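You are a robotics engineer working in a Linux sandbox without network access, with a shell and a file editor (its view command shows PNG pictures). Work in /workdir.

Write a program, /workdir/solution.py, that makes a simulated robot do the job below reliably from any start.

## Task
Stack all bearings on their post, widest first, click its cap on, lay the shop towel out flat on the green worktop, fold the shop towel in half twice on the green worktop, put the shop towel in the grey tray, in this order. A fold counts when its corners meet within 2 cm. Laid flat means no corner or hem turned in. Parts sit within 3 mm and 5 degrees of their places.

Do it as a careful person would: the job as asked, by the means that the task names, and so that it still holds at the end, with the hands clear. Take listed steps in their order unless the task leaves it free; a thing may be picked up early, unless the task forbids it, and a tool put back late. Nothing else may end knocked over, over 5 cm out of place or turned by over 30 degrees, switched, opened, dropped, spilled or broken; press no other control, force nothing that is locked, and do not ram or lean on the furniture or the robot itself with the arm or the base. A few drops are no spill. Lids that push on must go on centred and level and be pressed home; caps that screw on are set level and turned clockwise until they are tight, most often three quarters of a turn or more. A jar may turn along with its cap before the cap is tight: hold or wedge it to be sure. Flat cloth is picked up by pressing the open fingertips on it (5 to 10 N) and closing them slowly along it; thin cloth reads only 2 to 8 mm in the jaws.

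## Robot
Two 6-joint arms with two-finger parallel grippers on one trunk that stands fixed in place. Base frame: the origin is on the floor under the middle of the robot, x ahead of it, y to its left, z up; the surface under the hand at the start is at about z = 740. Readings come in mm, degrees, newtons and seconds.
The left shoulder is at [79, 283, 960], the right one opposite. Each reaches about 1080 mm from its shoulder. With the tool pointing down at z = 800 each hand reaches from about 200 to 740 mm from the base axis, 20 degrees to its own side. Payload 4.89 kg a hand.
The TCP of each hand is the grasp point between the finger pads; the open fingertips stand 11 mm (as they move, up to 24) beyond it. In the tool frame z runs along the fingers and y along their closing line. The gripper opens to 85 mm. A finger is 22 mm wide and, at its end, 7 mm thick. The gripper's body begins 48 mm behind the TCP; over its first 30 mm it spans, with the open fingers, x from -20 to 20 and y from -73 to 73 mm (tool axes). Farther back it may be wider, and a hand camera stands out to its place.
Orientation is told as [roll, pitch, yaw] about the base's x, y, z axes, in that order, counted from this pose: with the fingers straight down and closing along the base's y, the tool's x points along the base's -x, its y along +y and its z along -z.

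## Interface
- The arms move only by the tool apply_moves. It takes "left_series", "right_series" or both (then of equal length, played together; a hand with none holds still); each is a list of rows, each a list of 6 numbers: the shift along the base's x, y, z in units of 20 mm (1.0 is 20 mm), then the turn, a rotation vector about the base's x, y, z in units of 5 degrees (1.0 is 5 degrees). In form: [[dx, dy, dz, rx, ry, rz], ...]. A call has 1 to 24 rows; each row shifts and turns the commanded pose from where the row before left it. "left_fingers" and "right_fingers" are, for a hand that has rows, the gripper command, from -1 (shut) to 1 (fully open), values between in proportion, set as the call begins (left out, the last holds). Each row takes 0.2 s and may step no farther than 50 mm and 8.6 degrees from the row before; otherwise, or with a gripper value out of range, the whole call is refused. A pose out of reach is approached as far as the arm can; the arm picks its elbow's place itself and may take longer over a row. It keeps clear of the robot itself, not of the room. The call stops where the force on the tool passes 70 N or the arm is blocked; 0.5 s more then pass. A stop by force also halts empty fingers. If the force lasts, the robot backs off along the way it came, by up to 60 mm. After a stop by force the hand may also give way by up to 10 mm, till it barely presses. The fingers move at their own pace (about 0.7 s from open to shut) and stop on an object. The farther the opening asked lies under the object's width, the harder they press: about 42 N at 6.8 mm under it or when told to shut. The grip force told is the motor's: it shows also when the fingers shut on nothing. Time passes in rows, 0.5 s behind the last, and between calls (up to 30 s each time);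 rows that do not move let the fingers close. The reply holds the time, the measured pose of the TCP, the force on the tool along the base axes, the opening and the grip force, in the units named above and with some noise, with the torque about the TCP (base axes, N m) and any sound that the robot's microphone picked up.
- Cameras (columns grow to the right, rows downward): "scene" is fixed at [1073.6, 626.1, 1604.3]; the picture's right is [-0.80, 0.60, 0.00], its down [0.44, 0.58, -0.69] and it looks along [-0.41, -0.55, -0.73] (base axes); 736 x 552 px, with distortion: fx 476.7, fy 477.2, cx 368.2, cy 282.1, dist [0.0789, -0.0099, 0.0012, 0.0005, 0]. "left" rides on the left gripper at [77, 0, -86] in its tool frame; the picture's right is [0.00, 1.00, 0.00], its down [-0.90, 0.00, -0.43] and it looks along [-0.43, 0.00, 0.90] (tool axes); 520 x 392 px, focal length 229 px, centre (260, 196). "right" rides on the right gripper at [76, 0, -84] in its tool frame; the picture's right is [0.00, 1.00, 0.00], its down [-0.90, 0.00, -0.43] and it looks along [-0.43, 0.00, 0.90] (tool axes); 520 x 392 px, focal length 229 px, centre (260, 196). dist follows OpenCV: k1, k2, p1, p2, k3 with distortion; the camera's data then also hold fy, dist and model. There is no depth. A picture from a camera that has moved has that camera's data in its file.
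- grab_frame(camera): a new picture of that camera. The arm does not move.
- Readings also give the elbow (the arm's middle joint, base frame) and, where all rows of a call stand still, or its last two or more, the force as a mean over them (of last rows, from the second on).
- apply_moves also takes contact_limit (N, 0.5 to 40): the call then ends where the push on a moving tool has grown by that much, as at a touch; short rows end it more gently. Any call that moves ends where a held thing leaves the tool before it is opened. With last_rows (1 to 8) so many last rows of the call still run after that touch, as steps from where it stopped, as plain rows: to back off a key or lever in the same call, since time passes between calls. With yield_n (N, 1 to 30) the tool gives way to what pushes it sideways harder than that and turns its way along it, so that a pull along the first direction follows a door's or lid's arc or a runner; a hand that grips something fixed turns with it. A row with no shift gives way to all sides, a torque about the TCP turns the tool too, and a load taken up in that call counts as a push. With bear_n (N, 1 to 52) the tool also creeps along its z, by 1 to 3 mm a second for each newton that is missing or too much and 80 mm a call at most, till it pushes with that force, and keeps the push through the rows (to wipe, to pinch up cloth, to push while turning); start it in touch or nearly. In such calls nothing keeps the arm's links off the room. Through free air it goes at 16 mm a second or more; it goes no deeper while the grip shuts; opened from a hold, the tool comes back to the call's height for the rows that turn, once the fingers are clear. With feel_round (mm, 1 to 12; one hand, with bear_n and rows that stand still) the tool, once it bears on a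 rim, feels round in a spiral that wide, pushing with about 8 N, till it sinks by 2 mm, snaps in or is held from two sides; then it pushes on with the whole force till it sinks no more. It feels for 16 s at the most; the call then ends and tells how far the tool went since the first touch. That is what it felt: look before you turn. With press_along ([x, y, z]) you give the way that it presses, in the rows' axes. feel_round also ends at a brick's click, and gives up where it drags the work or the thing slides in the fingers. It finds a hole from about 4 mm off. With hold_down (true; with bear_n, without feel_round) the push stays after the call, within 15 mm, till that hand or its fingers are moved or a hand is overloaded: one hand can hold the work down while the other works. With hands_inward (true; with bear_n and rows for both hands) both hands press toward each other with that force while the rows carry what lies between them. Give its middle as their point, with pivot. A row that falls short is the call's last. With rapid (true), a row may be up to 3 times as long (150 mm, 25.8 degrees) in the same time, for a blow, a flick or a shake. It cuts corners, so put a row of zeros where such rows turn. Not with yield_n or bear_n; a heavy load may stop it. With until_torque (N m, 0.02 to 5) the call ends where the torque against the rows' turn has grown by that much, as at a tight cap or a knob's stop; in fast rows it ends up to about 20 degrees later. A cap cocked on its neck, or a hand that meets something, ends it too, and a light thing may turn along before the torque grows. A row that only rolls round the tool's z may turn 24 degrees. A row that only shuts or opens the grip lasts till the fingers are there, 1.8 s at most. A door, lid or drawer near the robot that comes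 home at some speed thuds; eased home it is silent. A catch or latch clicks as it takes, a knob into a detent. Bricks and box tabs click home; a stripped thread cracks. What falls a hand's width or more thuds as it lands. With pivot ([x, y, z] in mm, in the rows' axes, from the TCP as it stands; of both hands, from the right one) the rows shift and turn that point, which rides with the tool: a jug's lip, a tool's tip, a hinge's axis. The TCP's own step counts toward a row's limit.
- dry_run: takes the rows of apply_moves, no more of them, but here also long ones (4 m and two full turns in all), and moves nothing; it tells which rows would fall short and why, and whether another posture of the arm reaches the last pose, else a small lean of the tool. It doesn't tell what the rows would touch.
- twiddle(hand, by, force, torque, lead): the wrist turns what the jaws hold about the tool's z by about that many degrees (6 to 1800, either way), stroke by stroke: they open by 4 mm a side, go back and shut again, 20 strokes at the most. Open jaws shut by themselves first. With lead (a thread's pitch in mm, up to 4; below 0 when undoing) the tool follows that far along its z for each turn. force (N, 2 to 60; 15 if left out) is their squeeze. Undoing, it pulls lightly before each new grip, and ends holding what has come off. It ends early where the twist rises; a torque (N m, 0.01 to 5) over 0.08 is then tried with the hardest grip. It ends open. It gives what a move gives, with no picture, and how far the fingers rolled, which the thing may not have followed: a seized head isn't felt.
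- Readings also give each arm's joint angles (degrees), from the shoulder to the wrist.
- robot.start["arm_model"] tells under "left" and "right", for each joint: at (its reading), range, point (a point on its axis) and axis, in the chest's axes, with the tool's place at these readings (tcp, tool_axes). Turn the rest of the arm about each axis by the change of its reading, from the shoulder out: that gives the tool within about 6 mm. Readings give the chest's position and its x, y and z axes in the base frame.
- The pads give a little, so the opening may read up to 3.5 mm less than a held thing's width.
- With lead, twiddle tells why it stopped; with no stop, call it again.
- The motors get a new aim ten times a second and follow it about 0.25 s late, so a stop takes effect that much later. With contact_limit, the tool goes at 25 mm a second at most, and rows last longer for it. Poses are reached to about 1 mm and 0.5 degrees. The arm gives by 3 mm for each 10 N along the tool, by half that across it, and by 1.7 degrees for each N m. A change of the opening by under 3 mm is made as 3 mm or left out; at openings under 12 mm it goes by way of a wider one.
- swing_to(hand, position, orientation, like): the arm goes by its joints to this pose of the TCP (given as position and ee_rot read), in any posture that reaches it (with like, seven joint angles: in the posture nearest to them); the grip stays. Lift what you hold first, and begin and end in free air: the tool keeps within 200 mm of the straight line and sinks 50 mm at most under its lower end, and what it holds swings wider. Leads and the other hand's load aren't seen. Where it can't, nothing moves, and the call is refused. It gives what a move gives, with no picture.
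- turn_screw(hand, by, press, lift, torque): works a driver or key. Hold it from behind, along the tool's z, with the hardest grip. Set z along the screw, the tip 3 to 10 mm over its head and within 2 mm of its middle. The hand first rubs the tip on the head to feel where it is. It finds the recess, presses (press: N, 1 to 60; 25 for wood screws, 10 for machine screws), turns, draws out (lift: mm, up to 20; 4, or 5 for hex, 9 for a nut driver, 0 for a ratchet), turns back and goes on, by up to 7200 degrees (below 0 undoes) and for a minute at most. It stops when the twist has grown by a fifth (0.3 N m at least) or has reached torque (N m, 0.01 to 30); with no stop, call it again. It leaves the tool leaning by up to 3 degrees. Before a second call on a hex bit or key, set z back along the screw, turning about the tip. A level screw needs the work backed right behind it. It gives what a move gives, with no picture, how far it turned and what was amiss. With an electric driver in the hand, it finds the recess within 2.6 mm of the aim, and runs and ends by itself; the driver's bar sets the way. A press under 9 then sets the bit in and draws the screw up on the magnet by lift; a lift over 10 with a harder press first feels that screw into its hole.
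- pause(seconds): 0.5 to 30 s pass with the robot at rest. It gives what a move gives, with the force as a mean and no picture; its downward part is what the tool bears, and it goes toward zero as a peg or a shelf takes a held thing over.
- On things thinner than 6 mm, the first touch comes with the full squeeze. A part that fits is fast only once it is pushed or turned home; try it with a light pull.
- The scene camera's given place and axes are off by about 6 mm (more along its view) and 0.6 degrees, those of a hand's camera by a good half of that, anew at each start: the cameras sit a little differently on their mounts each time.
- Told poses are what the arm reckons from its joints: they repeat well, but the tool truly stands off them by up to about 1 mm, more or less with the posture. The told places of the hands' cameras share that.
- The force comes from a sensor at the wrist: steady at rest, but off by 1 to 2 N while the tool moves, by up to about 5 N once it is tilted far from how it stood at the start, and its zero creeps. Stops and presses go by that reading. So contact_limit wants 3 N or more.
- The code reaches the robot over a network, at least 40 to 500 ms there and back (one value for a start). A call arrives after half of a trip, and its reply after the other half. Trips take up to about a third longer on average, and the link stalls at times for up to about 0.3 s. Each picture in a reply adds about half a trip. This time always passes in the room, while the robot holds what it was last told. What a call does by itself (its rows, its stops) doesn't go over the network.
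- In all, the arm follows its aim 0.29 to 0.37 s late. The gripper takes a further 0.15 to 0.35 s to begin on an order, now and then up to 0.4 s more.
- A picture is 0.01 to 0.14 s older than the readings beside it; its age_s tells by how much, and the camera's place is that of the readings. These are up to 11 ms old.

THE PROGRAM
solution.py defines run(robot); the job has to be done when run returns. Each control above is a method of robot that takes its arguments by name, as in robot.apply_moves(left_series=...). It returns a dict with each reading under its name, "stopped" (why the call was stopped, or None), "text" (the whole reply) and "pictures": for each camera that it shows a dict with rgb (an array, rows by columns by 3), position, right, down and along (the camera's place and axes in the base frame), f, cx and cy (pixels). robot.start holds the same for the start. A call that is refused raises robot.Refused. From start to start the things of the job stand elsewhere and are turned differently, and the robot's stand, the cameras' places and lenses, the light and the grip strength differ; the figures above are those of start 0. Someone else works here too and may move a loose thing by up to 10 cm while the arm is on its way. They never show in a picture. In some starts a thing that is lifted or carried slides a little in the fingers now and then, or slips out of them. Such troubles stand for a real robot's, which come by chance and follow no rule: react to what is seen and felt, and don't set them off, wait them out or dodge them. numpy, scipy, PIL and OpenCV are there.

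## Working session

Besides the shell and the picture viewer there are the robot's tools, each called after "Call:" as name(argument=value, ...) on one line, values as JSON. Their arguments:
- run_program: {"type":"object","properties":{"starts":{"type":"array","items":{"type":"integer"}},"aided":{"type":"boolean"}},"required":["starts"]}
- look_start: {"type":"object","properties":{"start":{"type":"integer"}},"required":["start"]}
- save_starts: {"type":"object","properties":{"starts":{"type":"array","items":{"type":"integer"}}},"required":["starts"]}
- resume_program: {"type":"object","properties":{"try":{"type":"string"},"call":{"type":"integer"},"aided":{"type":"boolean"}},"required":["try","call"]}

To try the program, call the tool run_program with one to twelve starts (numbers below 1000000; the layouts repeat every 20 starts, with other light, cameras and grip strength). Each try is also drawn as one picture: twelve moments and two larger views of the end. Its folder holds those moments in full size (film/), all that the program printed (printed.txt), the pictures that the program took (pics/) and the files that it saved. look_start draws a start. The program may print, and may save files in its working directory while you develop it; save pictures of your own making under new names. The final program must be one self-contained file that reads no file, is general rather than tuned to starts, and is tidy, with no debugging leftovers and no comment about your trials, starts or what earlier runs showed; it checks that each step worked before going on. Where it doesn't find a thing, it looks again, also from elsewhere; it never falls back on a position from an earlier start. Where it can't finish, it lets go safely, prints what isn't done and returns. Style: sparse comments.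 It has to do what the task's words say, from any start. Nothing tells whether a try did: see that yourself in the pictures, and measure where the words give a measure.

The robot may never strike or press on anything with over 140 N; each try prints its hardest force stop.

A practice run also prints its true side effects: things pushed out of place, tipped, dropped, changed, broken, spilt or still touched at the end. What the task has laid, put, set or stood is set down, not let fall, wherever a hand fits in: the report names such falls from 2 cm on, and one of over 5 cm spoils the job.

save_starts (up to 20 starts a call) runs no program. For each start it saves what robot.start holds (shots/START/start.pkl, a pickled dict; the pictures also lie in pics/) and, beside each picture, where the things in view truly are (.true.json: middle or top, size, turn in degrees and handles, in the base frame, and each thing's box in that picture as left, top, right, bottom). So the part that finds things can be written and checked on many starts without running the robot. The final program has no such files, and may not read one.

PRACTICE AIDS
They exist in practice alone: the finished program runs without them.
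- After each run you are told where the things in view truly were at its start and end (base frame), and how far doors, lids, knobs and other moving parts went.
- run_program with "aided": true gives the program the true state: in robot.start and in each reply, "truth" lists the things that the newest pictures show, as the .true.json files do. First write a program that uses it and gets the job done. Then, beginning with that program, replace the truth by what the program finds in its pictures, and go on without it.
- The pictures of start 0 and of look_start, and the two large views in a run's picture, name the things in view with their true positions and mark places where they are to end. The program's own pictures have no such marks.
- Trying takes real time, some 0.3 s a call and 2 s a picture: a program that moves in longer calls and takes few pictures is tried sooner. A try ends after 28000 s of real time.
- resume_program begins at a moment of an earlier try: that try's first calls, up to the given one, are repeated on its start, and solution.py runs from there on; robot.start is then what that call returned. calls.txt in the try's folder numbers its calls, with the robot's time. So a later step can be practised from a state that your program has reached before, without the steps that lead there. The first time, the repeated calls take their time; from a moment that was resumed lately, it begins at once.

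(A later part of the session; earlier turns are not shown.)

```bash
cd /workdir; cat src/p4*.py
```

```text
SAFE = TOP + 174
PITCH = 33.0
DOWN = [0.0, 0.0, -1.0]


class PartHand:
    """What the left hand does with small rigid parts. It holds them aslant, so that the post passes its palm."""

    def __init__(self, rig, bench):
        self.rig, self.bench = rig, bench
        self.loose = []

    @property
    def pose(self):
        return self.rig.pose("left")

    def rise(self):
        for _ in range(2):
            if self.pose[2] < SAFE - 6:
                self.rig.move({"left": at_height(self.pose, SAFE)})

    def go(self, p, opening=None):
        """Up, across above the post, and down."""
        self.rise()
        if not self.rig.travel({"left": at_height(p, max(p[2], SAFE))}, opening and {"left": opening}):
            return False
        return p[2] > SAFE - 1 or self.rig.move({"left": p}) and self.rig.arrived({"left": p})

    def reaches(self, *poses):
        if any(abs(p[5] - self.rig.neutral_yaw("left", p)) > 165 for p in poses):
            return False
        return self.rig.reaches({"left": [at_height(self.pose, max(SAFE, self.pose[2])), at_height(poses[0], SAFE), *poses]})

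    def lower(self, p, step=2.5):
        """Goes down till something is touched; gives how far short of the pose it ended."""
        self.rig.move({"left": p}, step=step, contact_limit=5)
        return self.pose[2] - p[2]

    def press(self, force, **options):
        self.rig.stay(["left"], 6, bear_n=force, press_along=DOWN, **options)

    def look(self):
        view = self.rig.look("left")
        dbg_views("look", [view], mount=self.rig.mount)
        return view

    def holds(self, part):
        return -2.2 < self.rig.opening("left") - part.width < 1.5

    def release(self, part):
        self.rig.grip({"left": part.width + 12})
        self.rise()

    def scan(self, stands):
        """Views from high above these places."""
        return [self.look() for x, y in stands if self.go(pose((x + 39, y), SAFE + 2, pitch=22), 85)]

    def close_views(self, top, yaws=(0, -45, 45, -90, 90, -135, 135), stands=((0, PITCH), (0, 0))):
        """Views of a part from near by, one from above and one aslant."""
        for height, yaw in itertools.product((35, 90, 150), yaws):
            poses = [by_tips(top[:2] - back * direction(yaw), top[2] + height, yaw, pitch) for back, pitch in stands]
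            if all(self.bench.gap(p, 85) > 8 for p in np.linspace(poses[0], poses[-1], 3)) and self.reaches(*poses):
                if self.go(poses[0], 85):
                    return [self.look()] + [self.look() for p in poses[1:] if self.rig.move({"left": p})]
        return []

    def settled(self, found):
        """A part that lies nearly level is taken to lie on the board or the worktop."""
        floor = min((DECK, TOP), key=lambda z: abs(z - found.foot[2] - 1))
        if slant(found.normal) < 6 and abs(floor - found.foot[2] - 1) < 5:
            found.foot, found.normal = np.r_[(found.foot + found.top)[:2] / 2, floor], UP
            found.top = found.foot + found.part.height * UP
        return found

    @staticmethod
    def grasp(found, yaw, pitch, lift):
        """The pose in which the pads' lowest corners stand a little above a part's underside."""
        tool = axes(pose((0, 0), 0, yaw, pitch))
        offset = np.r_[2 * direction(yaw), lift] - tool @ (-11, 0, tip_reach(found.part.width))
        tilt = Rotation.from_rotvec(slant(found.normal) * unit(np.cross(UP, found.normal)), degrees=True).as_matrix()
        return oriented(found.foot + tilt @ offset, tilt @ tool, yaw)

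    def best_grasp(self, poses, width, post=True):
        """The reachable pose, and the opening, that keep best off the other things."""
        rated = []
        for p, spare in itertools.product(poses, (13, 7)):
            gap = min(self.bench.gap(shifted(p, dz=dz), width + spare, self.loose, post) for dz in (0, 6))
            room = min(self.bench.gap(shifted(p, dz=6), width + spare, self.loose, post), 7)
            if gap > 0.3 and p[4] < 60:
                rating = room + 0.35 * spare - 25 * abs(axes(p)[2, 1]) - 0.008 * abs(p[5]) - 0.03 * abs(p[4] - 25)
                rated.append((rating + self.chance.normal(0, 0.3), p, width + spare))
        for _, p, opening in sorted(rated, key=lambda entry: -entry[0])[:30]:
            if self.reaches(p):
                return p, opening
        return None

    def take(self, part, p, opening, still_there):
        """Goes down round a part, makes sure that it has not been moved, and lifts it."""
        if not self.go(shifted(p, dz=32), opening):
            return False
        short = self.lower(p, step=4)
        shift = still_there(self.look()) if short < 3.5 else None
        dbg("   take", part.name, p, opening, "short", short, "shift", shift)
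        if shift is not None:
            if short > 0.8 or norm(shift) > 1.2:
                self.rig.move({"left": shifted(self.pose, *shift, dz=1.0 * (short > 0.8))})
            self.rig.stay(["left"], 2, {"left": 0})
            if self.holds(part):
                self.rise()
                if self.holds(part):
                    return True
        self.rig.grip({"left": max(opening, self.rig.opening("left") + 6)})
        self.rise()
        return False

    def set_down(self, part, p):
        if self.go(shifted(p, dz=14)):
            self.lower(shifted(p, dz=-12))
        self.release(part)


class StackJob(PartHand):
    """Stacks the bearings on the post and clicks the cap on."""

    def __init__(self, rig, bench):
        super().__init__(rig, bench)
        self.chance = np.random.default_rng(2)

    def stands(self, misses):
        x, y = self.bench.board.centre
        if misses < 2:
            return [(x + dx + 25 * misses, y - 40 * misses) for dx in (-70, 60, 200)]
        near = max(self.bench.front + 110, 320)
        return [(sx, y + dy) for dy, way in ((110, 1), (-60, -1), (-260, 1)) for sx in np.linspace(near, 800, 4)[::way]]

    def seat(self, part):
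        below = BEARINGS if part is CAP else BEARINGS[:BEARINGS.index(part)]
        return self.bench.post + sum(bearing.height for bearing in below) * UP

    def find_bearing(self, part, misses):
        """Tells the loose bearings apart from afar, then measures the wanted one from near by."""
        bench, parts = self.bench, BEARINGS[BEARINGS.index(part):]
        views = self.scan(self.stands(misses))
        bench.find_post(views)
        reach = np.array((240, 190) if misses < 2 else (620, 460))
        spots = [spot for spot in round_spots(views, np.maximum(bench.board.centre - reach, (bench.front - 20, -999)),
                                              bench.board.centre + reach, len(parts) + 4 + 3 * misses)
                 if norm(spot - bench.post[:2]) > 46 and outside(bench.worktop, spot) < 10]
        fits = [[fit_face(views, p, [*spot, bench.floor(spot) / 2 + DECK / 2 + p.height], (1.5, 3, 0.25), rounds=8)
                 for spot in spots] for p in parts]
        scores = np.array([[fit.score for fit in row] for row in fits])
        found = {i: fits[i][j] for i, j in zip(*linear_sum_assignment(-scores)) if scores[i, j] > 0.62}
        dbg("survey", part.name, self.rig.state["clock"], [(f.part.name[:3], f.top.round(), round(f.score, 2)) for f in found.values()])
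        self.loose = [(f.top, f.part.width / 2 + 1.5, f.top[2] + 3) for i, f in found.items() if i]
        caps = [cap_patch(view, np.r_[bench.board.centre, DECK + 8], 300) for view in views]
        self.loose += [(cap.place, 16, DECK + 22) for cap in caps if cap]
        views = self.close_views(found[0].top) if 0 in found else []
        if not views:
            return None
        fits = [fit_face(views, p, found[0].top, (1.2, 3, 0.15), found[0].normal, 16) for p in parts[:3]]
        dbg_fit("close", fits[0], [round(f.score, 2) for f in fits])
        if fits[0].score < max(0.7, *(fit.score - 0.02 for fit in fits)):
            return None
        return self.settled(fits[0])

    def take_bearing(self, found, on_post=False):
        def still_there(view):
            now = fit_face([view], found.part, found.top, (1.2, 1.0, 0.04), found.normal)
            dbg_fit("down", now)
            shift = (now.top - found.top)[:2]
            return shift if now.score > 0.68 and norm(shift) < 4 else None

        yaws = (0, -30, 30) if on_post else range(-180, 166, 15)
        grasp = self.best_grasp([self.grasp(found, yaw, PITCH, 1.8) for yaw in yaws], found.part.width, not on_post)
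        return grasp and self.take(found.part, *grasp, still_there)

    def bring(self, part, lift, locate):
        """Carries a held part to just above the post; gives a pose for each height of its underside, or None."""
        bench = self.bench
        level = Item(part=part, foot=np.zeros(3), normal=UP)
        above = self.grasp(level, 0, PITCH, lift)
        for aside in ((95, 0), (80, 60), (20, 110)):
            if not self.go(at_height(shifted(above, *(bench.post[:2] + aside)), SAFE)) or not self.holds(part):
                return None
            view = self.look()
            held = locate(view, self.pose[:3] - above[:3] + part.height * UP)
            if held is None:
                return None
            grasped = axes(self.pose).T @ ((held.top + held.foot) / 2 - self.pose[:3])
            view.hide(held.top, part.width / 2 + 3)
            if bench.find_post([view]):
                break
        else:
            return None

        def at(height):
            return placed(above, grasped, np.r_[bench.post[:2], height + part.height / 2])

        return at if self.go(at(bench.post[2] + POST.tip + 10)) and self.holds(part) else None

    def thread(self, part):
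        """Lowers the held bearing over the post onto its step; True if it was let go of there."""
        def locate(view, top):
            held = fit_face([view], part, top, (2.0, 1.0, 0.1), rounds=16)
            dbg_fit("held", held, held.top - top)
            return held if held.score > 0.68 and slant(held.normal) < 25 else None

        bench = self.bench
        for _ in range(3):
            at = self.bring(part, 1.8, locate)
            if not at:
                break
            seat = self.seat(part)[2]
            self.lower(at(seat + part.height + 5), step=5)
            view = self.look()
            post, clarity = fit_post([view], bench.post, 1.0)
            held = locate(view, np.r_[bench.post[:2], self.pose[2] - at(0)[2] + part.height]) if self.holds(part) else None
            dbg("   over", post - bench.post, clarity, self.pose[2] - at(seat + part.height + 5)[2])
            if held and clarity > 0.08:
                aim = np.clip((post - held.top)[:2], -2, 2) + (self.pose - at(0))[:2]
                dbg("   aim", aim)
                self.rig.move({"left": at_height(shifted(at(0), *aim), self.pose[2])})
                if self.lower(shifted(at(seat - 5), *aim)) > 7.5 and self.holds(part):
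                    self.press(8, feel_round=3)
                dbg("   seated", self.pose[2] - at(seat)[2])
                if -4 < self.pose[2] - at(seat)[2] < part.height + 2:
                    self.release(part)
                    return True
            self.rise()
        self.put_aside(part)
        return False

    def free_place(self):
        """The place on the board that is farthest from all things."""
        board = self.bench.board
        places = board.centre + np.array(list(itertools.product(range(-120, 121, 15), range(-60, 61, 15)))) @ board.axes
        things = [*self.loose, (self.bench.post, 110, 0)]
        return max(places, key=lambda xy: min(-outside(board, xy), *(norm(xy - p[:2]) - r for p, r, _ in things)))

    def put_aside(self, part):
        if self.rig.opening("left") > 8:
            spot = Item(part=part, foot=np.r_[self.free_place(), DECK], normal=UP)
            self.set_down(part, self.grasp(spot, 0, PITCH, 3))
        self.rise()

    def on_post(self, part, likely):
        """The bearing as it sits on the post, or None if it is not there."""
        post = self.bench.post
        stands = [by_tips(post[:2] + (dx, 0), post[2] + POST.tip + 28, 0, PITCH) for dx in (0, 85)]
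        views = [self.look() for p in stands if self.go(p, 85)]
        fits = [fit_face(views, part, self.seat(part) + (part.height + rise) * UP, (0.8, 2.5, 0.1))
                for rise in (0, part.height / 2, part.height)]
        found = max(fits, key=lambda fit: fit.score)
        dbg_fit("on post", found, found.foot - self.seat(part), [round(f.score, 2) for f in fits])
        return found if found.score > (0.6 if likely else 0.8) and norm((found.top - post)[:2]) < 5 else None

    def stack(self, part):
        misses, found, carried = 0, None, False
        for _ in range(10):
            stuck = found is not None
            found = found or self.find_bearing(part, misses)
            misses = 0 if found else misses + 1
            if misses > 3:
                break
            taken = bool(found and self.take_bearing(found, stuck))
            carried |= taken
            likely = self.thread(part) if taken else stuck or carried and misses == 3
            found = self.on_post(part, likely) if taken or likely else None
            if found and abs(found.foot[2] + 1 - self.seat(part)[2]) < 4.5 and slant(found.normal) < 9:
                return
        raise Unfinished(f"the {part.name} is not on the post")

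    def find_cap(self, misses):
        bench = self.bench
        self.loose = []
        views = self.scan(self.stands(misses))
        bench.find_post(views)
        patches = [cap_patch(view, np.r_[bench.board.centre, DECK + 6], 900) for view in views]
        places = [patch.place for patch in patches if patch and outside(bench.worktop, patch.place) < 15]
        views = self.close_views(places[0] + 10 * UP) if places else []
        level = [np.r_[direction(angle), 0] for angle in range(0, 180, 45)]
        cap = views and fit_cap(views, places[0], 25, [UP, *level])
        if cap and slant(cap.normal) > 50:
            yaws = sorted((wrap(heading(cap.normal) + off, 180) + half for off in (0, 25, -25) for half in (0, 180, -180)), key=abs)
            views += self.close_views(cap.centre, yaws, ((50, 0),))
            cap = fit_cap(views, cap.centre, 20, [cap.normal])
        if not cap or cap.misfit > 3.5:
            return None
        if slant(cap.normal) > 78:
            cap = cap_at(np.r_[cap.centre[:2], bench.floor(cap.centre) + CAP.width / 2], unit(cap.normal * (1, 1, 0)))
        cap = closed_end_first(views, cap)
        dbg_fit("cap", cap, cap.misfit)
        return cap

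    def take_cap(self, cap, poses):
        def still_there(view):
            now = fit_cap([view], cap.centre, 5, [cap.normal])
            return now and np.clip((now.centre - cap.centre)[:2], -2, 2)

        grasp = self.best_grasp(poses, CAP.width + 2)
        return grasp and self.take(CAP, *grasp, still_there) and grasp[0].tolist()

    def turn_cap(self, cap):
        """Gives the cap a quarter turn toward standing upright, or first moves it to where there is room for that."""
        place, upside_down = self.free_place(), slant(cap.normal) > 130
        grasped = np.array([-2, 0, tip_reach(CAP.width)])
        towards = heading(cap.normal)
        if slant(cap.normal) > 172 or abs(slant(cap.normal) - 90) < 12:
            yaws = range(-180, 166, 15) if upside_down else (towards - 360, towards, towards + 360)
            if self.take_cap(cap, [placed(pose((0, 0), 0, yaw, 55), grasped, cap.centre + 0.5 * UP) for yaw in yaws]):
                centre = np.r_[place, DECK + (CAP.width if upside_down else CAP.height) / 2]
                ends = [placed(pose((0, 0), 0, yaw, -35), grasped, centre) for yaw in (-90, 90, -60, 60, -120, 120, 180, 0)]
                end = next((p for p in ends if self.bench.gap(shifted(p, dz=8), 36) > 5 and self.reaches(p)), ends[0])
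                return self.set_down(CAP, end)
            if norm(cap.centre[:2] - place) < 25:
                return None
        yaws = range(-180, 166, 15) if slant(cap.normal) > 172 else towards + np.arange(-360, 361, 180)
        grasped = np.array([0, 0, tip_reach(CAP.width) - 3])
        start = self.take_cap(cap, [placed(pose((0, 0), 0, yaw), grasped, cap.centre) for yaw in yaws])
        if start:
            self.set_down(CAP, placed(pose((0, 0), 0, 90 * np.sign(start[5] + 1e-6)), grasped, np.r_[place, DECK + 12]))

    def click_on(self):
        """Sets the held cap on the pin and presses it home; True if it was heard to snap."""
        def locate(view, top):
            held = fit_cap([view], top - CAP.height / 2 * UP, 12)
            dbg_if(held, "   cap held", held and held.top - top, held and slant(held.normal), held and held.misfit)
            return held and cap_at(held.centre, UP)

        for _ in range(3):
            at = self.bring(CAP, 5, locate)
            if not at:
                break
            seat = self.seat(CAP)[2]
            self.rig.sounds = ""
            short = self.lower(at(seat - 3), step=2) - 3
            if fit_post([self.look()], self.bench.post, 1.0)[1] > 0.08 and short > -2.5:
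                if short > 4:
                    self.press(10, feel_round=4)
                if self.pose[2] - at(seat)[2] < 4:
                    self.press(18)
                    self.release(CAP)
                    return "snap" in self.rig.sounds
            self.rise()
        self.put_aside(CAP)
        return False

    def cap_on_post(self):
        post = self.bench.post
        stands = [by_tips(post[:2] + (dx, 0), post[2] + POST.tip + 45, 0, pitch) for dx, pitch in ((0, PITCH), (-20, 0))]
        cap = fit_cap([self.look() for p in stands if self.go(p, 85)], self.seat(CAP) + 12 * UP, 25)
        dbg_if(cap, "   cap on post", cap and cap.foot - self.seat(CAP), cap and slant(cap.normal))
        return cap if cap and norm((cap.centre - post)[:2]) < 6 else None

    def push_cap(self):
        """Presses on the cap with the shut fingertips."""
        top = self.seat(CAP) + CAP.height * UP
        if self.go(by_tips(top, top[2] + 22, 0), 1):
            self.lower(by_tips(top, top[2] - 3, 0))
            self.press(30)
        self.rise()

    def cap(self):
        misses = 0
        for _ in range(12):
            cap = self.find_cap(misses)
            misses = 0 if cap else misses + 1
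            if misses > 3:
                break
            if cap and slant(cap.normal) > 42:
                self.turn_cap(cap)
            elif cap and self.take_cap(cap, [self.grasp(self.settled(cap), yaw, PITCH, 5) for yaw in range(-180, 166, 15)]):
                snapped = self.click_on()
                cap = self.cap_on_post()
                if cap and not snapped:
                    self.push_cap()
                    cap = self.cap_on_post()
                if cap and cap.foot[2] - self.seat(CAP)[2] < 4:
                    return
        raise Unfinished("the cap is not on the post")
```

```bash
cd /workdir; cat src/p5*.py src/p6*.py src/p7*.py
```

```text
TOWEL = 400.0
CHECK = 50.0
STRIPE = 5.0


def cloth_mask(plan):
    """The largest patch of red checks, with the pale stripes along its hems."""
    red, yellow, light = chroma(plan.rgb)
    core = morph((red > 0.075) & (yellow < 0.55 * red) & plan.seen, cv2.MORPH_OPEN, 5)
    core = ndimage.binary_fill_holes(largest(morph(core, cv2.MORPH_CLOSE, 17)))
    if not core.any():
        return core
    rim = morph(core, cv2.MORPH_DILATE, 13) & (red > -0.005) & (yellow < np.maximum(0.085, 0.8 * red)) & plan.seen
    rim &= (red > 0.03) | (light > np.median(light[core]))
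    return ndimage.binary_fill_holes(largest(morph(core | rim, cv2.MORPH_OPEN, 3)))


class Cloth:
    """The towel's outline in a plan, and the corners that lie free on the worktop."""

    def __init__(self, plan):
        self.plan, self.mask = plan, cloth_mask(plan)
        self.found = self.whole = self.mask.sum() > 0.04 * TOWEL ** 2
        if not self.found:
            return
        self.whole = plan.seen[morph(self.mask, cv2.MORPH_DILATE, 7)].all() and not (
            self.mask[[0, -1]].any() or self.mask[:, [0, -1]].any())
        self.points = plan.place(np.argwhere(self.mask))
        self.centre = self.points.mean(0)
        self.cover = len(self.points) / TOWEL ** 2
        self.box = rectangle(plan.outline(self.mask))
        self.fill = len(self.points) / self.box.sides.prod()
        self.edge = self.evenly(plan.outline(self.mask))
        self.stripes = self.paleness()
        self.corners = self.free_corners()
        self.frame = [self.box_corner(*signs) for signs in ((-1, -1), (-1, 1), (1, 1), (1, -1))]
        self.sides = [norm(a.tip - b.tip) for a, b in zip(self.frame, self.frame[1:] + self.frame[:1])]

    def paleness(self):
        """A mix of red and green in which towel and worktop are equally dark and the stripes stand out."""
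        rgb = cv2.GaussianBlur(self.plan.rgb, (0, 0), 0.8)
        beside = morph(self.mask, cv2.MORPH_DILATE, 25) & ~self.mask & self.plan.seen
        contrast = np.median(rgb[self.mask], 0) - np.median(rgb[beside], 0)
        mix = np.clip(contrast[0] / max(-contrast[1], 1.0), 1.0, 4.0)
        return np.log(rgb[..., 0] + mix * rgb[..., 1] + 20)

    @staticmethod
    def evenly(outline):
        """The outline smoothed, anticlockwise, one point a millimetre."""
        if cv2.contourArea(outline.astype(np.float32), True) < 0:
            outline = outline[::-1]
        outline = ndimage.gaussian_filter1d(outline, 1.2, axis=0, mode="wrap")
        closed = np.vstack([outline, outline[:1]])
        run = np.r_[0, np.cumsum(np.linalg.norm(np.diff(closed, axis=0), axis=1))]
        at = np.arange(0, run[-1], 1.0)
        return np.stack([np.interp(at, run, closed[:, k]) for k in (0, 1)], 1)

    def around(self, point, radius=35):
        """The way into the cloth from a point of its outline, and the share of cloth about it."""
        near = self.points[np.linalg.norm(self.points - point, axis=1) < radius]
        return unit(near.mean(0) - point), len(near) / (np.pi * radius ** 2)

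    def box_corner(self, *signs):
        """Where the two hems near a corner of the box would meet, and how far the cloth falls short of it."""
        inward = -np.array(signs)[:, None] * self.box.axes
        rough = self.box.centre - self.box.sides / 2 @ inward
        local = (self.edge - rough) @ inward.T
        lines = []
        for k in (0, 1):
            hem = self.edge[(local[:, k] > 38) & (local[:, k] < 140) & (local[:, 1 - k] < np.minimum(local[:, k], 50))]
            if len(hem) < 40:
                return Item(tip=rough, hems=inward, inward=unit(inward.sum(0)), end=rough, blunt=np.inf)
            line = cv2.fitLine(hem.astype(np.float32), cv2.DIST_L1, 0, 0.01, 0.01).ravel().astype(float)
            lines.append((line[2:], line[:2] * np.sign(line[:2] @ inward[k])))
        (a, u), (b, v) = lines
        tip = a + u * np.linalg.lstsq(np.c_[u, -v], b - a, rcond=None)[0][0]
        end = self.edge[np.linalg.norm(self.edge - tip, axis=1).argmin()]
        blunt = norm(end - tip) * (self.plan.values(self.mask * 1.0, tip[None])[0] < 0.5)
        return Item(tip=tip, hems=np.array([u, v]), inward=unit(u + v), end=end, blunt=blunt)

    def free_corners(self):
        edge, n = self.edge, len(self.edge)
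        ahead, behind = np.roll(edge, -25, 0) - edge, np.roll(edge, 25, 0) - edge
        angle = (np.degrees(np.arctan2(behind[:, 1], behind[:, 0]) - np.arctan2(ahead[:, 1], ahead[:, 0]))) % 360
        corners = []
        for k in np.flatnonzero((angle == ndimage.minimum_filter1d(angle, 31, mode="wrap")) & (angle < 125)):
            lines, bent = [], 0.0
            for way in (1, -1):
                arm = edge[(k + way * np.arange(6, 38)) % n]
                along = np.linalg.svd(arm - arm.mean(0))[2][0]
                along = along * np.sign(along @ (arm[-1] - arm[0]))
                lines.append((arm.mean(0), along))
                bent = max(bent, float(np.std((arm - arm.mean(0)) @ perp(along))))
            (a, u), (b, v) = lines
            skew = abs(np.degrees(np.arcsin(np.clip(u @ v, -1, 1))))
            if skew > 28 or bent > 2.5:
                continue
            tip = a + u * np.linalg.solve(np.c_[u, -v], b - a)[0]
            blunt = norm(tip - edge[k])
            match, lined = self.pattern(tip, u, v)
            quality = match - 0.008 * skew - 0.08 * bent - 0.03 * max(0.0, blunt - 3)
            corners.append(Item(tip=tip, hems=(u, v), inward=unit(u + v), kind=sum(lined) % 2, quality=quality))
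        return sorted(corners, key=lambda c: -c.quality)

    def pattern(self, tip, u, v):
        """How well the checks fit a true corner here, and which of its hems carry a stripe."""
        s = np.arange(1.5, 64.0)
        patch = tip + s[:, None, None] * u + s[None, :, None] * v
        valid = self.plan.values(self.mask.astype(np.float32), patch) > 0.99
        if valid.mean() < 0.5:
            return 0.0, (0, 0)
        seen = self.plan.values(self.stripes, patch)
        seen = seen - ndimage.gaussian_filter(seen * valid, 9) / (ndimage.gaussian_filter(valid * 1.0, 9) + 1e-6)
        seen = seen[valid] - seen[valid].mean()
        best = (0.0, (0, 0))
        for lined in itertools.product((0, 1), repeat=2):
            for slack in itertools.product((-2.0, 0.0, 2.0), repeat=2):
                bands = []
                for has, off in zip(lined, slack):
                    middles = (STRIPE / 2 + 0.5, CHECK + 2 + off) if has else (CHECK - 1 + off,)
                    bands.append(sum(np.exp(-0.5 * ((s - m) / 2.6) ** 2) for m in middles))
                model = np.maximum(bands[0][:, None], bands[1][None, :])[valid]
                best = max(best, (float(unit(model - model.mean()) @ unit(seen)), lined))
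        return best

    def top_corner(self, corner):
        """Where the checks of the uppermost layer put its corner, near a given one."""
        offsets, across, lines = np.arange(-24.0, 25), np.arange(26.0, 116, 3), []
        for u, v in (corner.hems, corner.hems[::-1]):
            slopes = np.linspace(-0.12, 0.12, 9)
            depth = offsets[:, None, None, None] + slopes[:, None, None] * across + np.array([[CHECK + 1], [2 * CHECK + 1]])
            on, before, behind = (self.plan.values(self.stripes, corner.tip + (depth[..., None] + aside) * u + across[:, None] * v)
                                  for aside in (0, -7, 7))
            fit = (on - np.maximum(before, behind)).mean((2, 3))
            best, slope_index = np.unravel_index(fit.argmax(), fit.shape)
            lines.append(offsets[best] + slopes[slope_index] * 35)
        return corner.tip + np.array(lines) @ corner.hems


def middle_of_side(view, point, inward, z):
    """Where the towel's middle stripe meets its outline, near a guess, as a close view shows it; or None."""
    plan, along = Plan([view], point - 110, point + 110, z), perp(inward)
    offsets, depths = np.arange(-22, 22.1, 0.5), np.arange(14.0, 60, 2)[:, None]
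    green = np.log(cv2.GaussianBlur(plan.rgb[..., 1], (0, 0), 0.8) + 20)
    on, before, behind = (np.array([plan.values(green, point + (offsets[:, None, None] + stripe + aside) * along + depths * inward)
                                    for stripe in (-CHECK, 0, CHECK)]) for aside in (0, -7, 7))
    fit = (on - np.maximum(before, behind)).mean((0, 2))
    stripe, steps = point + offsets[fit.argmax()] * along, np.arange(-30.0, 30)
    inside = plan.values(cloth_mask(plan) * 1.0, stripe + steps[:, None, None] * inward + np.c_[-25:26:5] * along).mean(1) > 0.5
    dbg("   stripe", offsets[fit.argmax()], fit.max() * 100, steps[inside.argmax()])
    return stripe + steps[inside.argmax()] * inward if fit.max() > 0.1 and inside[-1] and not inside[0] else None
LAYER = 1.4
HOVER = 150.0
TOUCH = TOP + tip_reach(0)
SQUARE = np.array([(1, 1), (1, -1), (-1, -1), (-1, 1)])
PARK = {"left": pose((430, 470), 1050), "right": pose((430, -520), 1050)}


def hold_at(point, inward, depth=19.0, width=44.0, layers=1, kind=None, worth=0.0):
    """A pinch at the towel's outline: one finger just outside it, the other pushing cloth against it."""
    return Item(point=point, inward=inward, xy=point + depth * inward, width=width, layers=layers, kind=kind,
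                worth=worth, step=(layers - 0.6) * LAYER * (depth < width / 2))


class ClothHands:
    """What the two hands do with cloth."""

    def __init__(self, rig, bench):
        self.rig, self.bench = rig, bench

    @property
    def spot(self):
        """Where the open towel is to lie."""
        return self.bench.place_for(max(425, self.bench.front + 25) + TOWEL / 2, TOWEL / 2 * SQUARE)

    def rise(self, hands=HANDS):
        low = {hand: at_height(p, TOUCH + HOVER) for hand in hands if (p := self.rig.pose(hand))[2] < TOUCH + HOVER - 12}
        if low:
            self.rig.follow({hand: [p] for hand, p in low.items()})

    def go(self, poses, openings=None):
        """Up above the post, then across."""
        self.rise(poses)
        return self.rig.travel(poses, openings)

    def glide(self, ends, rows):
        """Moves from pose to pose in a number of rows, starting and ending gently."""
        starts = {hand: self.rig.pose(hand) for hand in ends}
        return self.rig.follow({h: starts[h] + eased(rows)[:, None] * (p - starts[h]) for h, p in ends.items()})

    def survey(self, layers=1, place=None, views=()):
        """The towel as seen from above, with any views already taken; if it is not all in sight, the worktop is searched."""
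        rig, bench = self.rig, self.bench
        x, y = self.spot if place is None else place
        views, z = list(views), bench.floor((x, y)) + 0.6 + LAYER * layers
        for stand in pose((max(x - 70, 380), y), 1090, pitch=8), pose((min(x + 190, 760), y), 1070, pitch=5):
            self.go({"left": PARK["left"], "right": stand}, WIDE_OPEN)
            views.append(rig.look("right"))
        bench.find_tray(views)
        cloth = Cloth(Plan(views, (bench.front - 20, y - 330), (x + 380, y + 330), z))
        if not cloth.whole:
            views += overview(rig)
            half = bench.worktop.sides / 2 + 20
            cloth = Cloth(Plan(views, bench.worktop.centre - half, bench.worktop.centre + half, z))
        dbg_views("survey", views, spot=(x, y), front=bench.front, mount=rig.mount, z=z)
        dbg_towel("survey")
        if not cloth.found:
            raise Unfinished("the towel is not in sight")
        dbg("survey", _COUNT["survey"], rig.state["clock"], cloth.cover, cloth.fill, np.round(cloth.sides), np.array([c.blunt for c in cloth.frame]), cloth.box.centre, heading(cloth.box.axes[0]), bench.clearance(cloth.edge).min())
        dbg_cloth(cloth)
        return cloth

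    def stances(self, hand, hold, later=0.0):
        """Poses for a pinch, the outer finger lower by the cloth's thickness; first the one that suits a later turn."""
        middle = self.rig.neutral_yaw(hand, hold.xy) - later / 2
        yaw = middle + wrap(heading(hold.inward) + 90 - middle, 180)
        lean = np.degrees(hold.step / (hold.width + 7))
        poses = [pose(hold.xy, self.bench.floor(hold.xy) + tip_reach(0), y, roll=lean * (direction(y + 90) @ hold.inward))
                 for y in (yaw, yaw - 180 * np.sign(yaw - middle))]
        return [p for p in poses if abs(p[5] - middle) + abs(later) / 2 < 172 and self.bench.clear(p, hold.width)]

    def arrange(self, holds, later=None, sequel=None):
        """Poses for taking the holds such that the arms can also follow the sequel, or None."""
        options = [self.stances(hand, hold, (later or {}).get(hand, 0.0)) for hand, hold in holds.items()]
        for choice in itertools.product(*options):
            poses = dict(zip(holds, choice))
            after = sequel(poses) if sequel else dict.fromkeys(poses, ())
            if after and self.rig.reaches({hand: [shifted(p, dz=HOVER), p, *after[hand]] for hand, p in poses.items()}):
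                return poses
        return None

    def hover(self, poses, openings):
        return self.go({hand: shifted(p, dz=HOVER) for hand, p in poses.items()}, openings)

    def pinch(self, holds, poses, attempts=2):
        """From above, presses the fingertips on the cloth and shuts them; True if every hand has cloth."""
        rig, todo = self.rig, dict(poses)
        for attempt in range(attempts):
            widths = {hand: holds[hand].width + 8 * attempt for hand in todo}
            near = {h: shifted(p, dz=4 + LAYER * holds[h].layers + tip_reach(widths[h]) - tip_reach(0)) for h, p in todo.items()}
            rig.move({hand: shifted(p, dz=22) for hand, p in near.items()}, widths, step=32)
            rig.move(near, step=8, contact_limit=14)
            rig.stay(todo, 6, bear_n=8)
            if any(rig.pose(hand)[2] > p[2] + 22 for hand, p in todo.items()):
                return False
            rig.stay(todo, 3, dict.fromkeys(todo, 0), bear_n=8)
            rig.move({hand: shifted(p, dz=14) for hand, p in todo.items()}, dict.fromkeys(todo, 0), step=8)
            todo = {h: shifted(p, *(3 * holds[h].inward)) for h, p in todo.items() if not self.has_cloth(h)}
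            if not todo:
                return True
        return False

    def has_cloth(self, hand):
        return self.rig.opening(hand) > 0.95

    def let_go(self, hands, opening=32):
        self.rig.grip(dict.fromkeys(hands, opening))
        self.rise(hands)

    def smooth(self, corner, layers=1):
        """With one fingertip, strokes a corner outward just above the cloth and pats it down."""
        rig, straight = self.rig, unit(corner.tip - corner.end - 8 * corner.inward)
        hands = sorted(HANDS, key=lambda hand: -SIDE[hand] * straight[1])
        for hand, swerve, width in itertools.product(hands, (0, 25, -25), (60, -60)):
            out = turned(straight, swerve)
            end = corner.tip - 13 * straight
            back = -max(42, 2 * corner.blunt + 14) * out
            hold = hold_at(end, -np.sign(width) * out, abs(width) / 2 + 3.5, abs(width))
            hold.step = 11.0
            poses = self.arrange({hand: hold}, sequel=lambda p: {hand: [shifted(p[hand], *back)]})
            if not poses:
                continue
            low = shifted(poses[hand], dz=hold.step / 2 + tip_reach(hold.width) - tip_reach(0) + 3.2 + layers * LAYER)
            dbg("smooth", corner.tip, corner.blunt, hand, swerve, width)
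            if self.hover({hand: shifted(low, *back)}, {hand: hold.width}):
                if rig.move({hand: [shifted(low, *back, dz=dz) for dz in (40, 10, 0)]}) and rig.move({hand: low}, step=10):
                    rig.stay([hand], 3, bear_n=3, press_along=DOWN)
                rig.move({hand: [shifted(low, dz=dz) for dz in (6, 30)]})
                self.go({hand: PARK[hand]})
            return True
        return False


def is_open(cloth):
    return cloth.cover > 0.9 and min(cloth.sides) > 0.92 * TOWEL and max(cloth.sides) < 1.05 * TOWEL


def is_flat(cloth):
    return (is_open(cloth) and cloth.cover > 0.95 and min(cloth.sides) > 0.955 * TOWEL
            and all(corner.blunt < 9.5 for corner in cloth.frame))


class Spreader(ClothHands):
    """Lays the towel out flat: takes it by two points, stretches it in the air and draws it out, till it is."""

    def __init__(self, rig, bench):
        super().__init__(rig, bench)
        self.chance = np.random.default_rng(1)
        self.placed, self.released = [], []
        self.doubt = 0.05

    def holds(self, cloth):
        """Places to take the towel by: its corners, as far as they are known, and points of its outline."""
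        corners = [hold_at(c.tip, c.inward, kind=c.kind, worth=min(c.quality, 0.7) / 0.7)
                   for c in cloth.corners if c.quality > 0.36]
        if is_open(cloth):
            sure = [any(norm(hold.point - c.tip) < 20 for hold in corners) for c in cloth.frame]
            return [hold_at(c.end, c.inward, kind=k % 2, worth=max(0.0, 0.7 - c.blunt / 35) + 0.3 * sure[k])
                    for k, c in enumerate(cloth.frame)], []
        for place, kind in self.placed:
            near = cloth.edge[np.linalg.norm(cloth.edge - place, axis=1) < 45]
            if len(near) and all(norm(c.point - place) > 60 for c in corners):
                point = min(near[::3], key=lambda p: cloth.around(p)[1])
                corners.append(hold_at(point, cloth.around(point)[0], 22, 50, kind=kind, worth=0.6))
        others = []
        for point in cloth.edge[::20]:
            inward, share = cloth.around(point)
            if share < 0.53 and all(norm(c.point - point) > 70 for c in corners):
                others.append(hold_at(point, inward, 22, 54, worth=0.5 - share))
        return corners, others

    def pairs(self, cloth):
        """Holds for the left and the right hand, and whether they turn the towel over; the most promising first."""
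        corners, others = self.holds(cloth)
        rated, luck = [], self.chance.normal(0, self.doubt)
        for a, b in itertools.combinations(corners + others, 2):
            chord, hem = b.xy - a.xy, a.kind is not None and b.kind is not None
            if norm(chord) < 150 or hem and (a.kind == b.kind or norm(chord) > TOWEL + 10):
                continue
            rating = a.worth + b.worth + min(norm(chord), 330) / 400
            rating -= 1.2 * (sum(any(norm(hold.xy - place) < 60 for place in self.released) for hold in (a, b)) == 2)
            if a.kind is not None:
                rating += 2.0 if hem else 0.8 * min(abs(unit(chord) @ perp(unit(cloth.centre - a.xy))), 0.55) / 0.55
            for left, right in ((a, b), (b, a)):
                across = unit(left.xy - right.xy)
                flips = (cloth.centre - left.xy) @ perp(across) < 0
                if across[1] > -0.35:
                    bonus = 0.25 * across[1] + flips * (0.7 * hem + luck) + self.chance.normal(0, 0.05)
                    rated.append((rating + bonus, {"left": left, "right": right}, flips))
        return [entry[1:] for entry in sorted(rated, key=lambda r: -r[0])]

    @staticmethod
    def turns(holds, flips):
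        """How far each wrist turns between taking the towel and laying it out."""
        chord = holds["left"].xy - holds["right"].xy
        slants = {hand: wrap(heading(hold.inward) - heading(chord) + 90) for hand, hold in holds.items()}
        return {hand: wrap(90 - heading(chord)) - 2 * angle * (flips and abs(angle) < 70) for hand, angle in slants.items()}

    def abreast(self, centre, z, span, angle, yaws):
        """Poses of the hands at the ends of a chord that points from the right hand to the left."""
        poses = {}
        for hand, yaw in yaws.items():
            xy = centre + SIDE[hand] * span / 2 * direction(angle)
            middle = self.rig.neutral_yaw(hand, xy)
            poses[hand] = pose(xy, z, np.clip(yaw, middle - 168, middle + 168))
        return poses

    def lifting(self, poses, turns):
        """The way from a pinch up to where the towel hangs free, across the place for it."""
        chord = (poses["left"] - poses["right"])[:2]
        start, angle, span = (poses["left"] + poses["right"])[:2] / 2, heading(chord), norm(chord)
        aloft, slack = self.spot - (150, 0), max(min(span, 300), 0.8 * span)
        path = [self.abreast(start + t * (aloft - start), TOUCH + 14 + min(1.0, 0.25 + t) * (TOWEL + 6),
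                             span + t * (slack - span), angle + t * wrap(90 - angle),
                             {hand: poses[hand][5] + t * turns[hand] for hand in HANDS}) for t in np.r_[0, eased(10)]]
        return {hand: [p[hand] for p in path] for hand in HANDS}

    def laying(self, span, yaws):
        """The way that draws the hanging towel out, away from the robot; it is shallow where the hem lands."""
        end = self.spot + (TOWEL / 2 - 24, 0)
        path = [self.abreast(end - ((1 - t) * (TOWEL + 60), 0),
                             TOUCH + np.interp(t, (0, 0.03, 0.27, 0.98), (TOWEL + 20, TOWEL + 2, TOWEL - 52, 14)),
                             min(span, np.interp(t, (0.45, 0.8), (span, TOWEL + 10))), 90, yaws) for t in np.r_[0, eased(22)]]
        return {hand: [p[hand] for p in path] for hand in yaws}

    def choose(self, cloth):
        """Holds, poses and wrist turns for spreading; one hand alone if the towel is folded or too far for the other."""
        folded = cloth.cover < 0.62 and cloth.fill > 0.87 and self.chance.random() < 0.8
        for holds, flips in [] if folded else self.pairs(cloth)[:16]:
            turns = self.turns(holds, flips)

            def sequel(poses):
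                up = self.lifting(poses, turns)
                down = self.laying(350, {hand: poses[hand][5] + turns[hand] for hand in HANDS})
                return {hand: [up[hand][5], up[hand][-1], down[hand][0], down[hand][-1]] for hand in HANDS}

            poses = self.arrange(holds, turns, sequel)
            if poses:
                dbg("spread", [(h.xy.round(), h.kind, round(float(h.worth), 2)) for h in holds.values()], np.round(list(turns.values())), flips)
                return holds, poses, turns
        top_layer = [hold_at(c.end, c.inward, 75, 64, 3) for c in cloth.frame]
        by_outline = sorted(itertools.chain(*self.holds(cloth)), key=lambda hold: -hold.worth)[:8]
        for hold, hand in itertools.product(top_layer + by_outline if folded else by_outline + top_layer, HANDS[::-1]):
            poses = self.arrange({hand: hold})
            if poses:
                dbg("spread alone", hand, hold.xy.round(), folded)
                return {hand: hold}, poses, {hand: -poses[hand][5]}
        raise Unfinished("the towel is out of reach")

    def stretch(self):
        """Draws the hands apart till the cloth is taut."""
        ends = {hand: self.rig.pose(hand) for hand in HANDS}
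        chord = (ends["left"] - ends["right"])[:2]
        extra = (1.4 * TOWEL - norm(chord)) / 2 * unit(chord)
        self.rig.move({hand: shifted(p, *(SIDE[hand] * extra)) for hand, p in ends.items()}, step=6, contact_limit=3.5)

    def spread(self, cloth):
        rig = self.rig
        holds, poses, turns = self.choose(cloth)
        self.placed, self.released = [], []
        self.doubt = min(self.doubt + 0.12, 0.9)
        if not self.hover(poses, {hand: hold.width for hand, hold in holds.items()}):
            return
        self.pinch(holds, poses, 3)
        if any(map(self.has_cloth, holds)):
            if len(holds) == 2:
                rig.follow(self.lifting(poses, turns))
            else:
                self.glide({hand: shifted(p, dz=TOWEL + 20) for hand, p in poses.items()}, 10)
        if len(holds) == 2 and all(map(self.has_cloth, holds)):
            self.stretch()
        holding = [hand for hand in holds if self.has_cloth(hand)]
        span = norm((rig.pose("left") - rig.pose("right"))[:2]) - 8 if len(holding) == 2 else 0.0
        dbg("   taut", span, holding)
        if len(holding) == 1:
            self.go({hand: PARK[hand] for hand in HANDS if hand not in holding}, None)
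        if holding:
            path = self.laying(span, {hand: poses[hand][5] + turns[hand] for hand in holding})
            self.glide({hand: way[0] for hand, way in path.items()}, 7)
            rig.follow({hand: way[:1] * 2 + way for hand, way in path.items()})
            self.released = [rig.pose(hand)[:2] for hand in holding]
            known = [hand for hand in holding if holds[hand].kind is not None and self.has_cloth(hand)]
            self.placed = [(rig.pose(hand)[:2] + (12, 12 * SIDE[hand]), holds[hand].kind) for hand in known if len(known) == 1]
        self.let_go(holds)

    def in_place(self, cloth):
        return (is_open(cloth) and self.bench.clearance(cloth.edge).min() > -12
                and norm(cloth.box.centre - self.spot) < 60 and abs(heading(cloth.box.axes[0])) < 12)

    def flatten(self, tries):
        """Gives the towel as it lies flat."""
        for _ in range(tries):
            cloth = self.survey()
            for pinched, limit in ((self.released, 6.0), ((), 9.5)):
                rough = [c for c in cloth.frame if c.blunt > limit or any(norm(c.tip - place) < 70 for place in pinched)]
                if rough and self.in_place(cloth):
                    self.go(PARK)
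                    for corner in rough:
                        self.smooth(corner)
                    cloth = self.survey()
            if self.in_place(cloth) and is_flat(cloth):
                return cloth
            self.spread(cloth)
        raise Unfinished("the towel does not lie flat")
```

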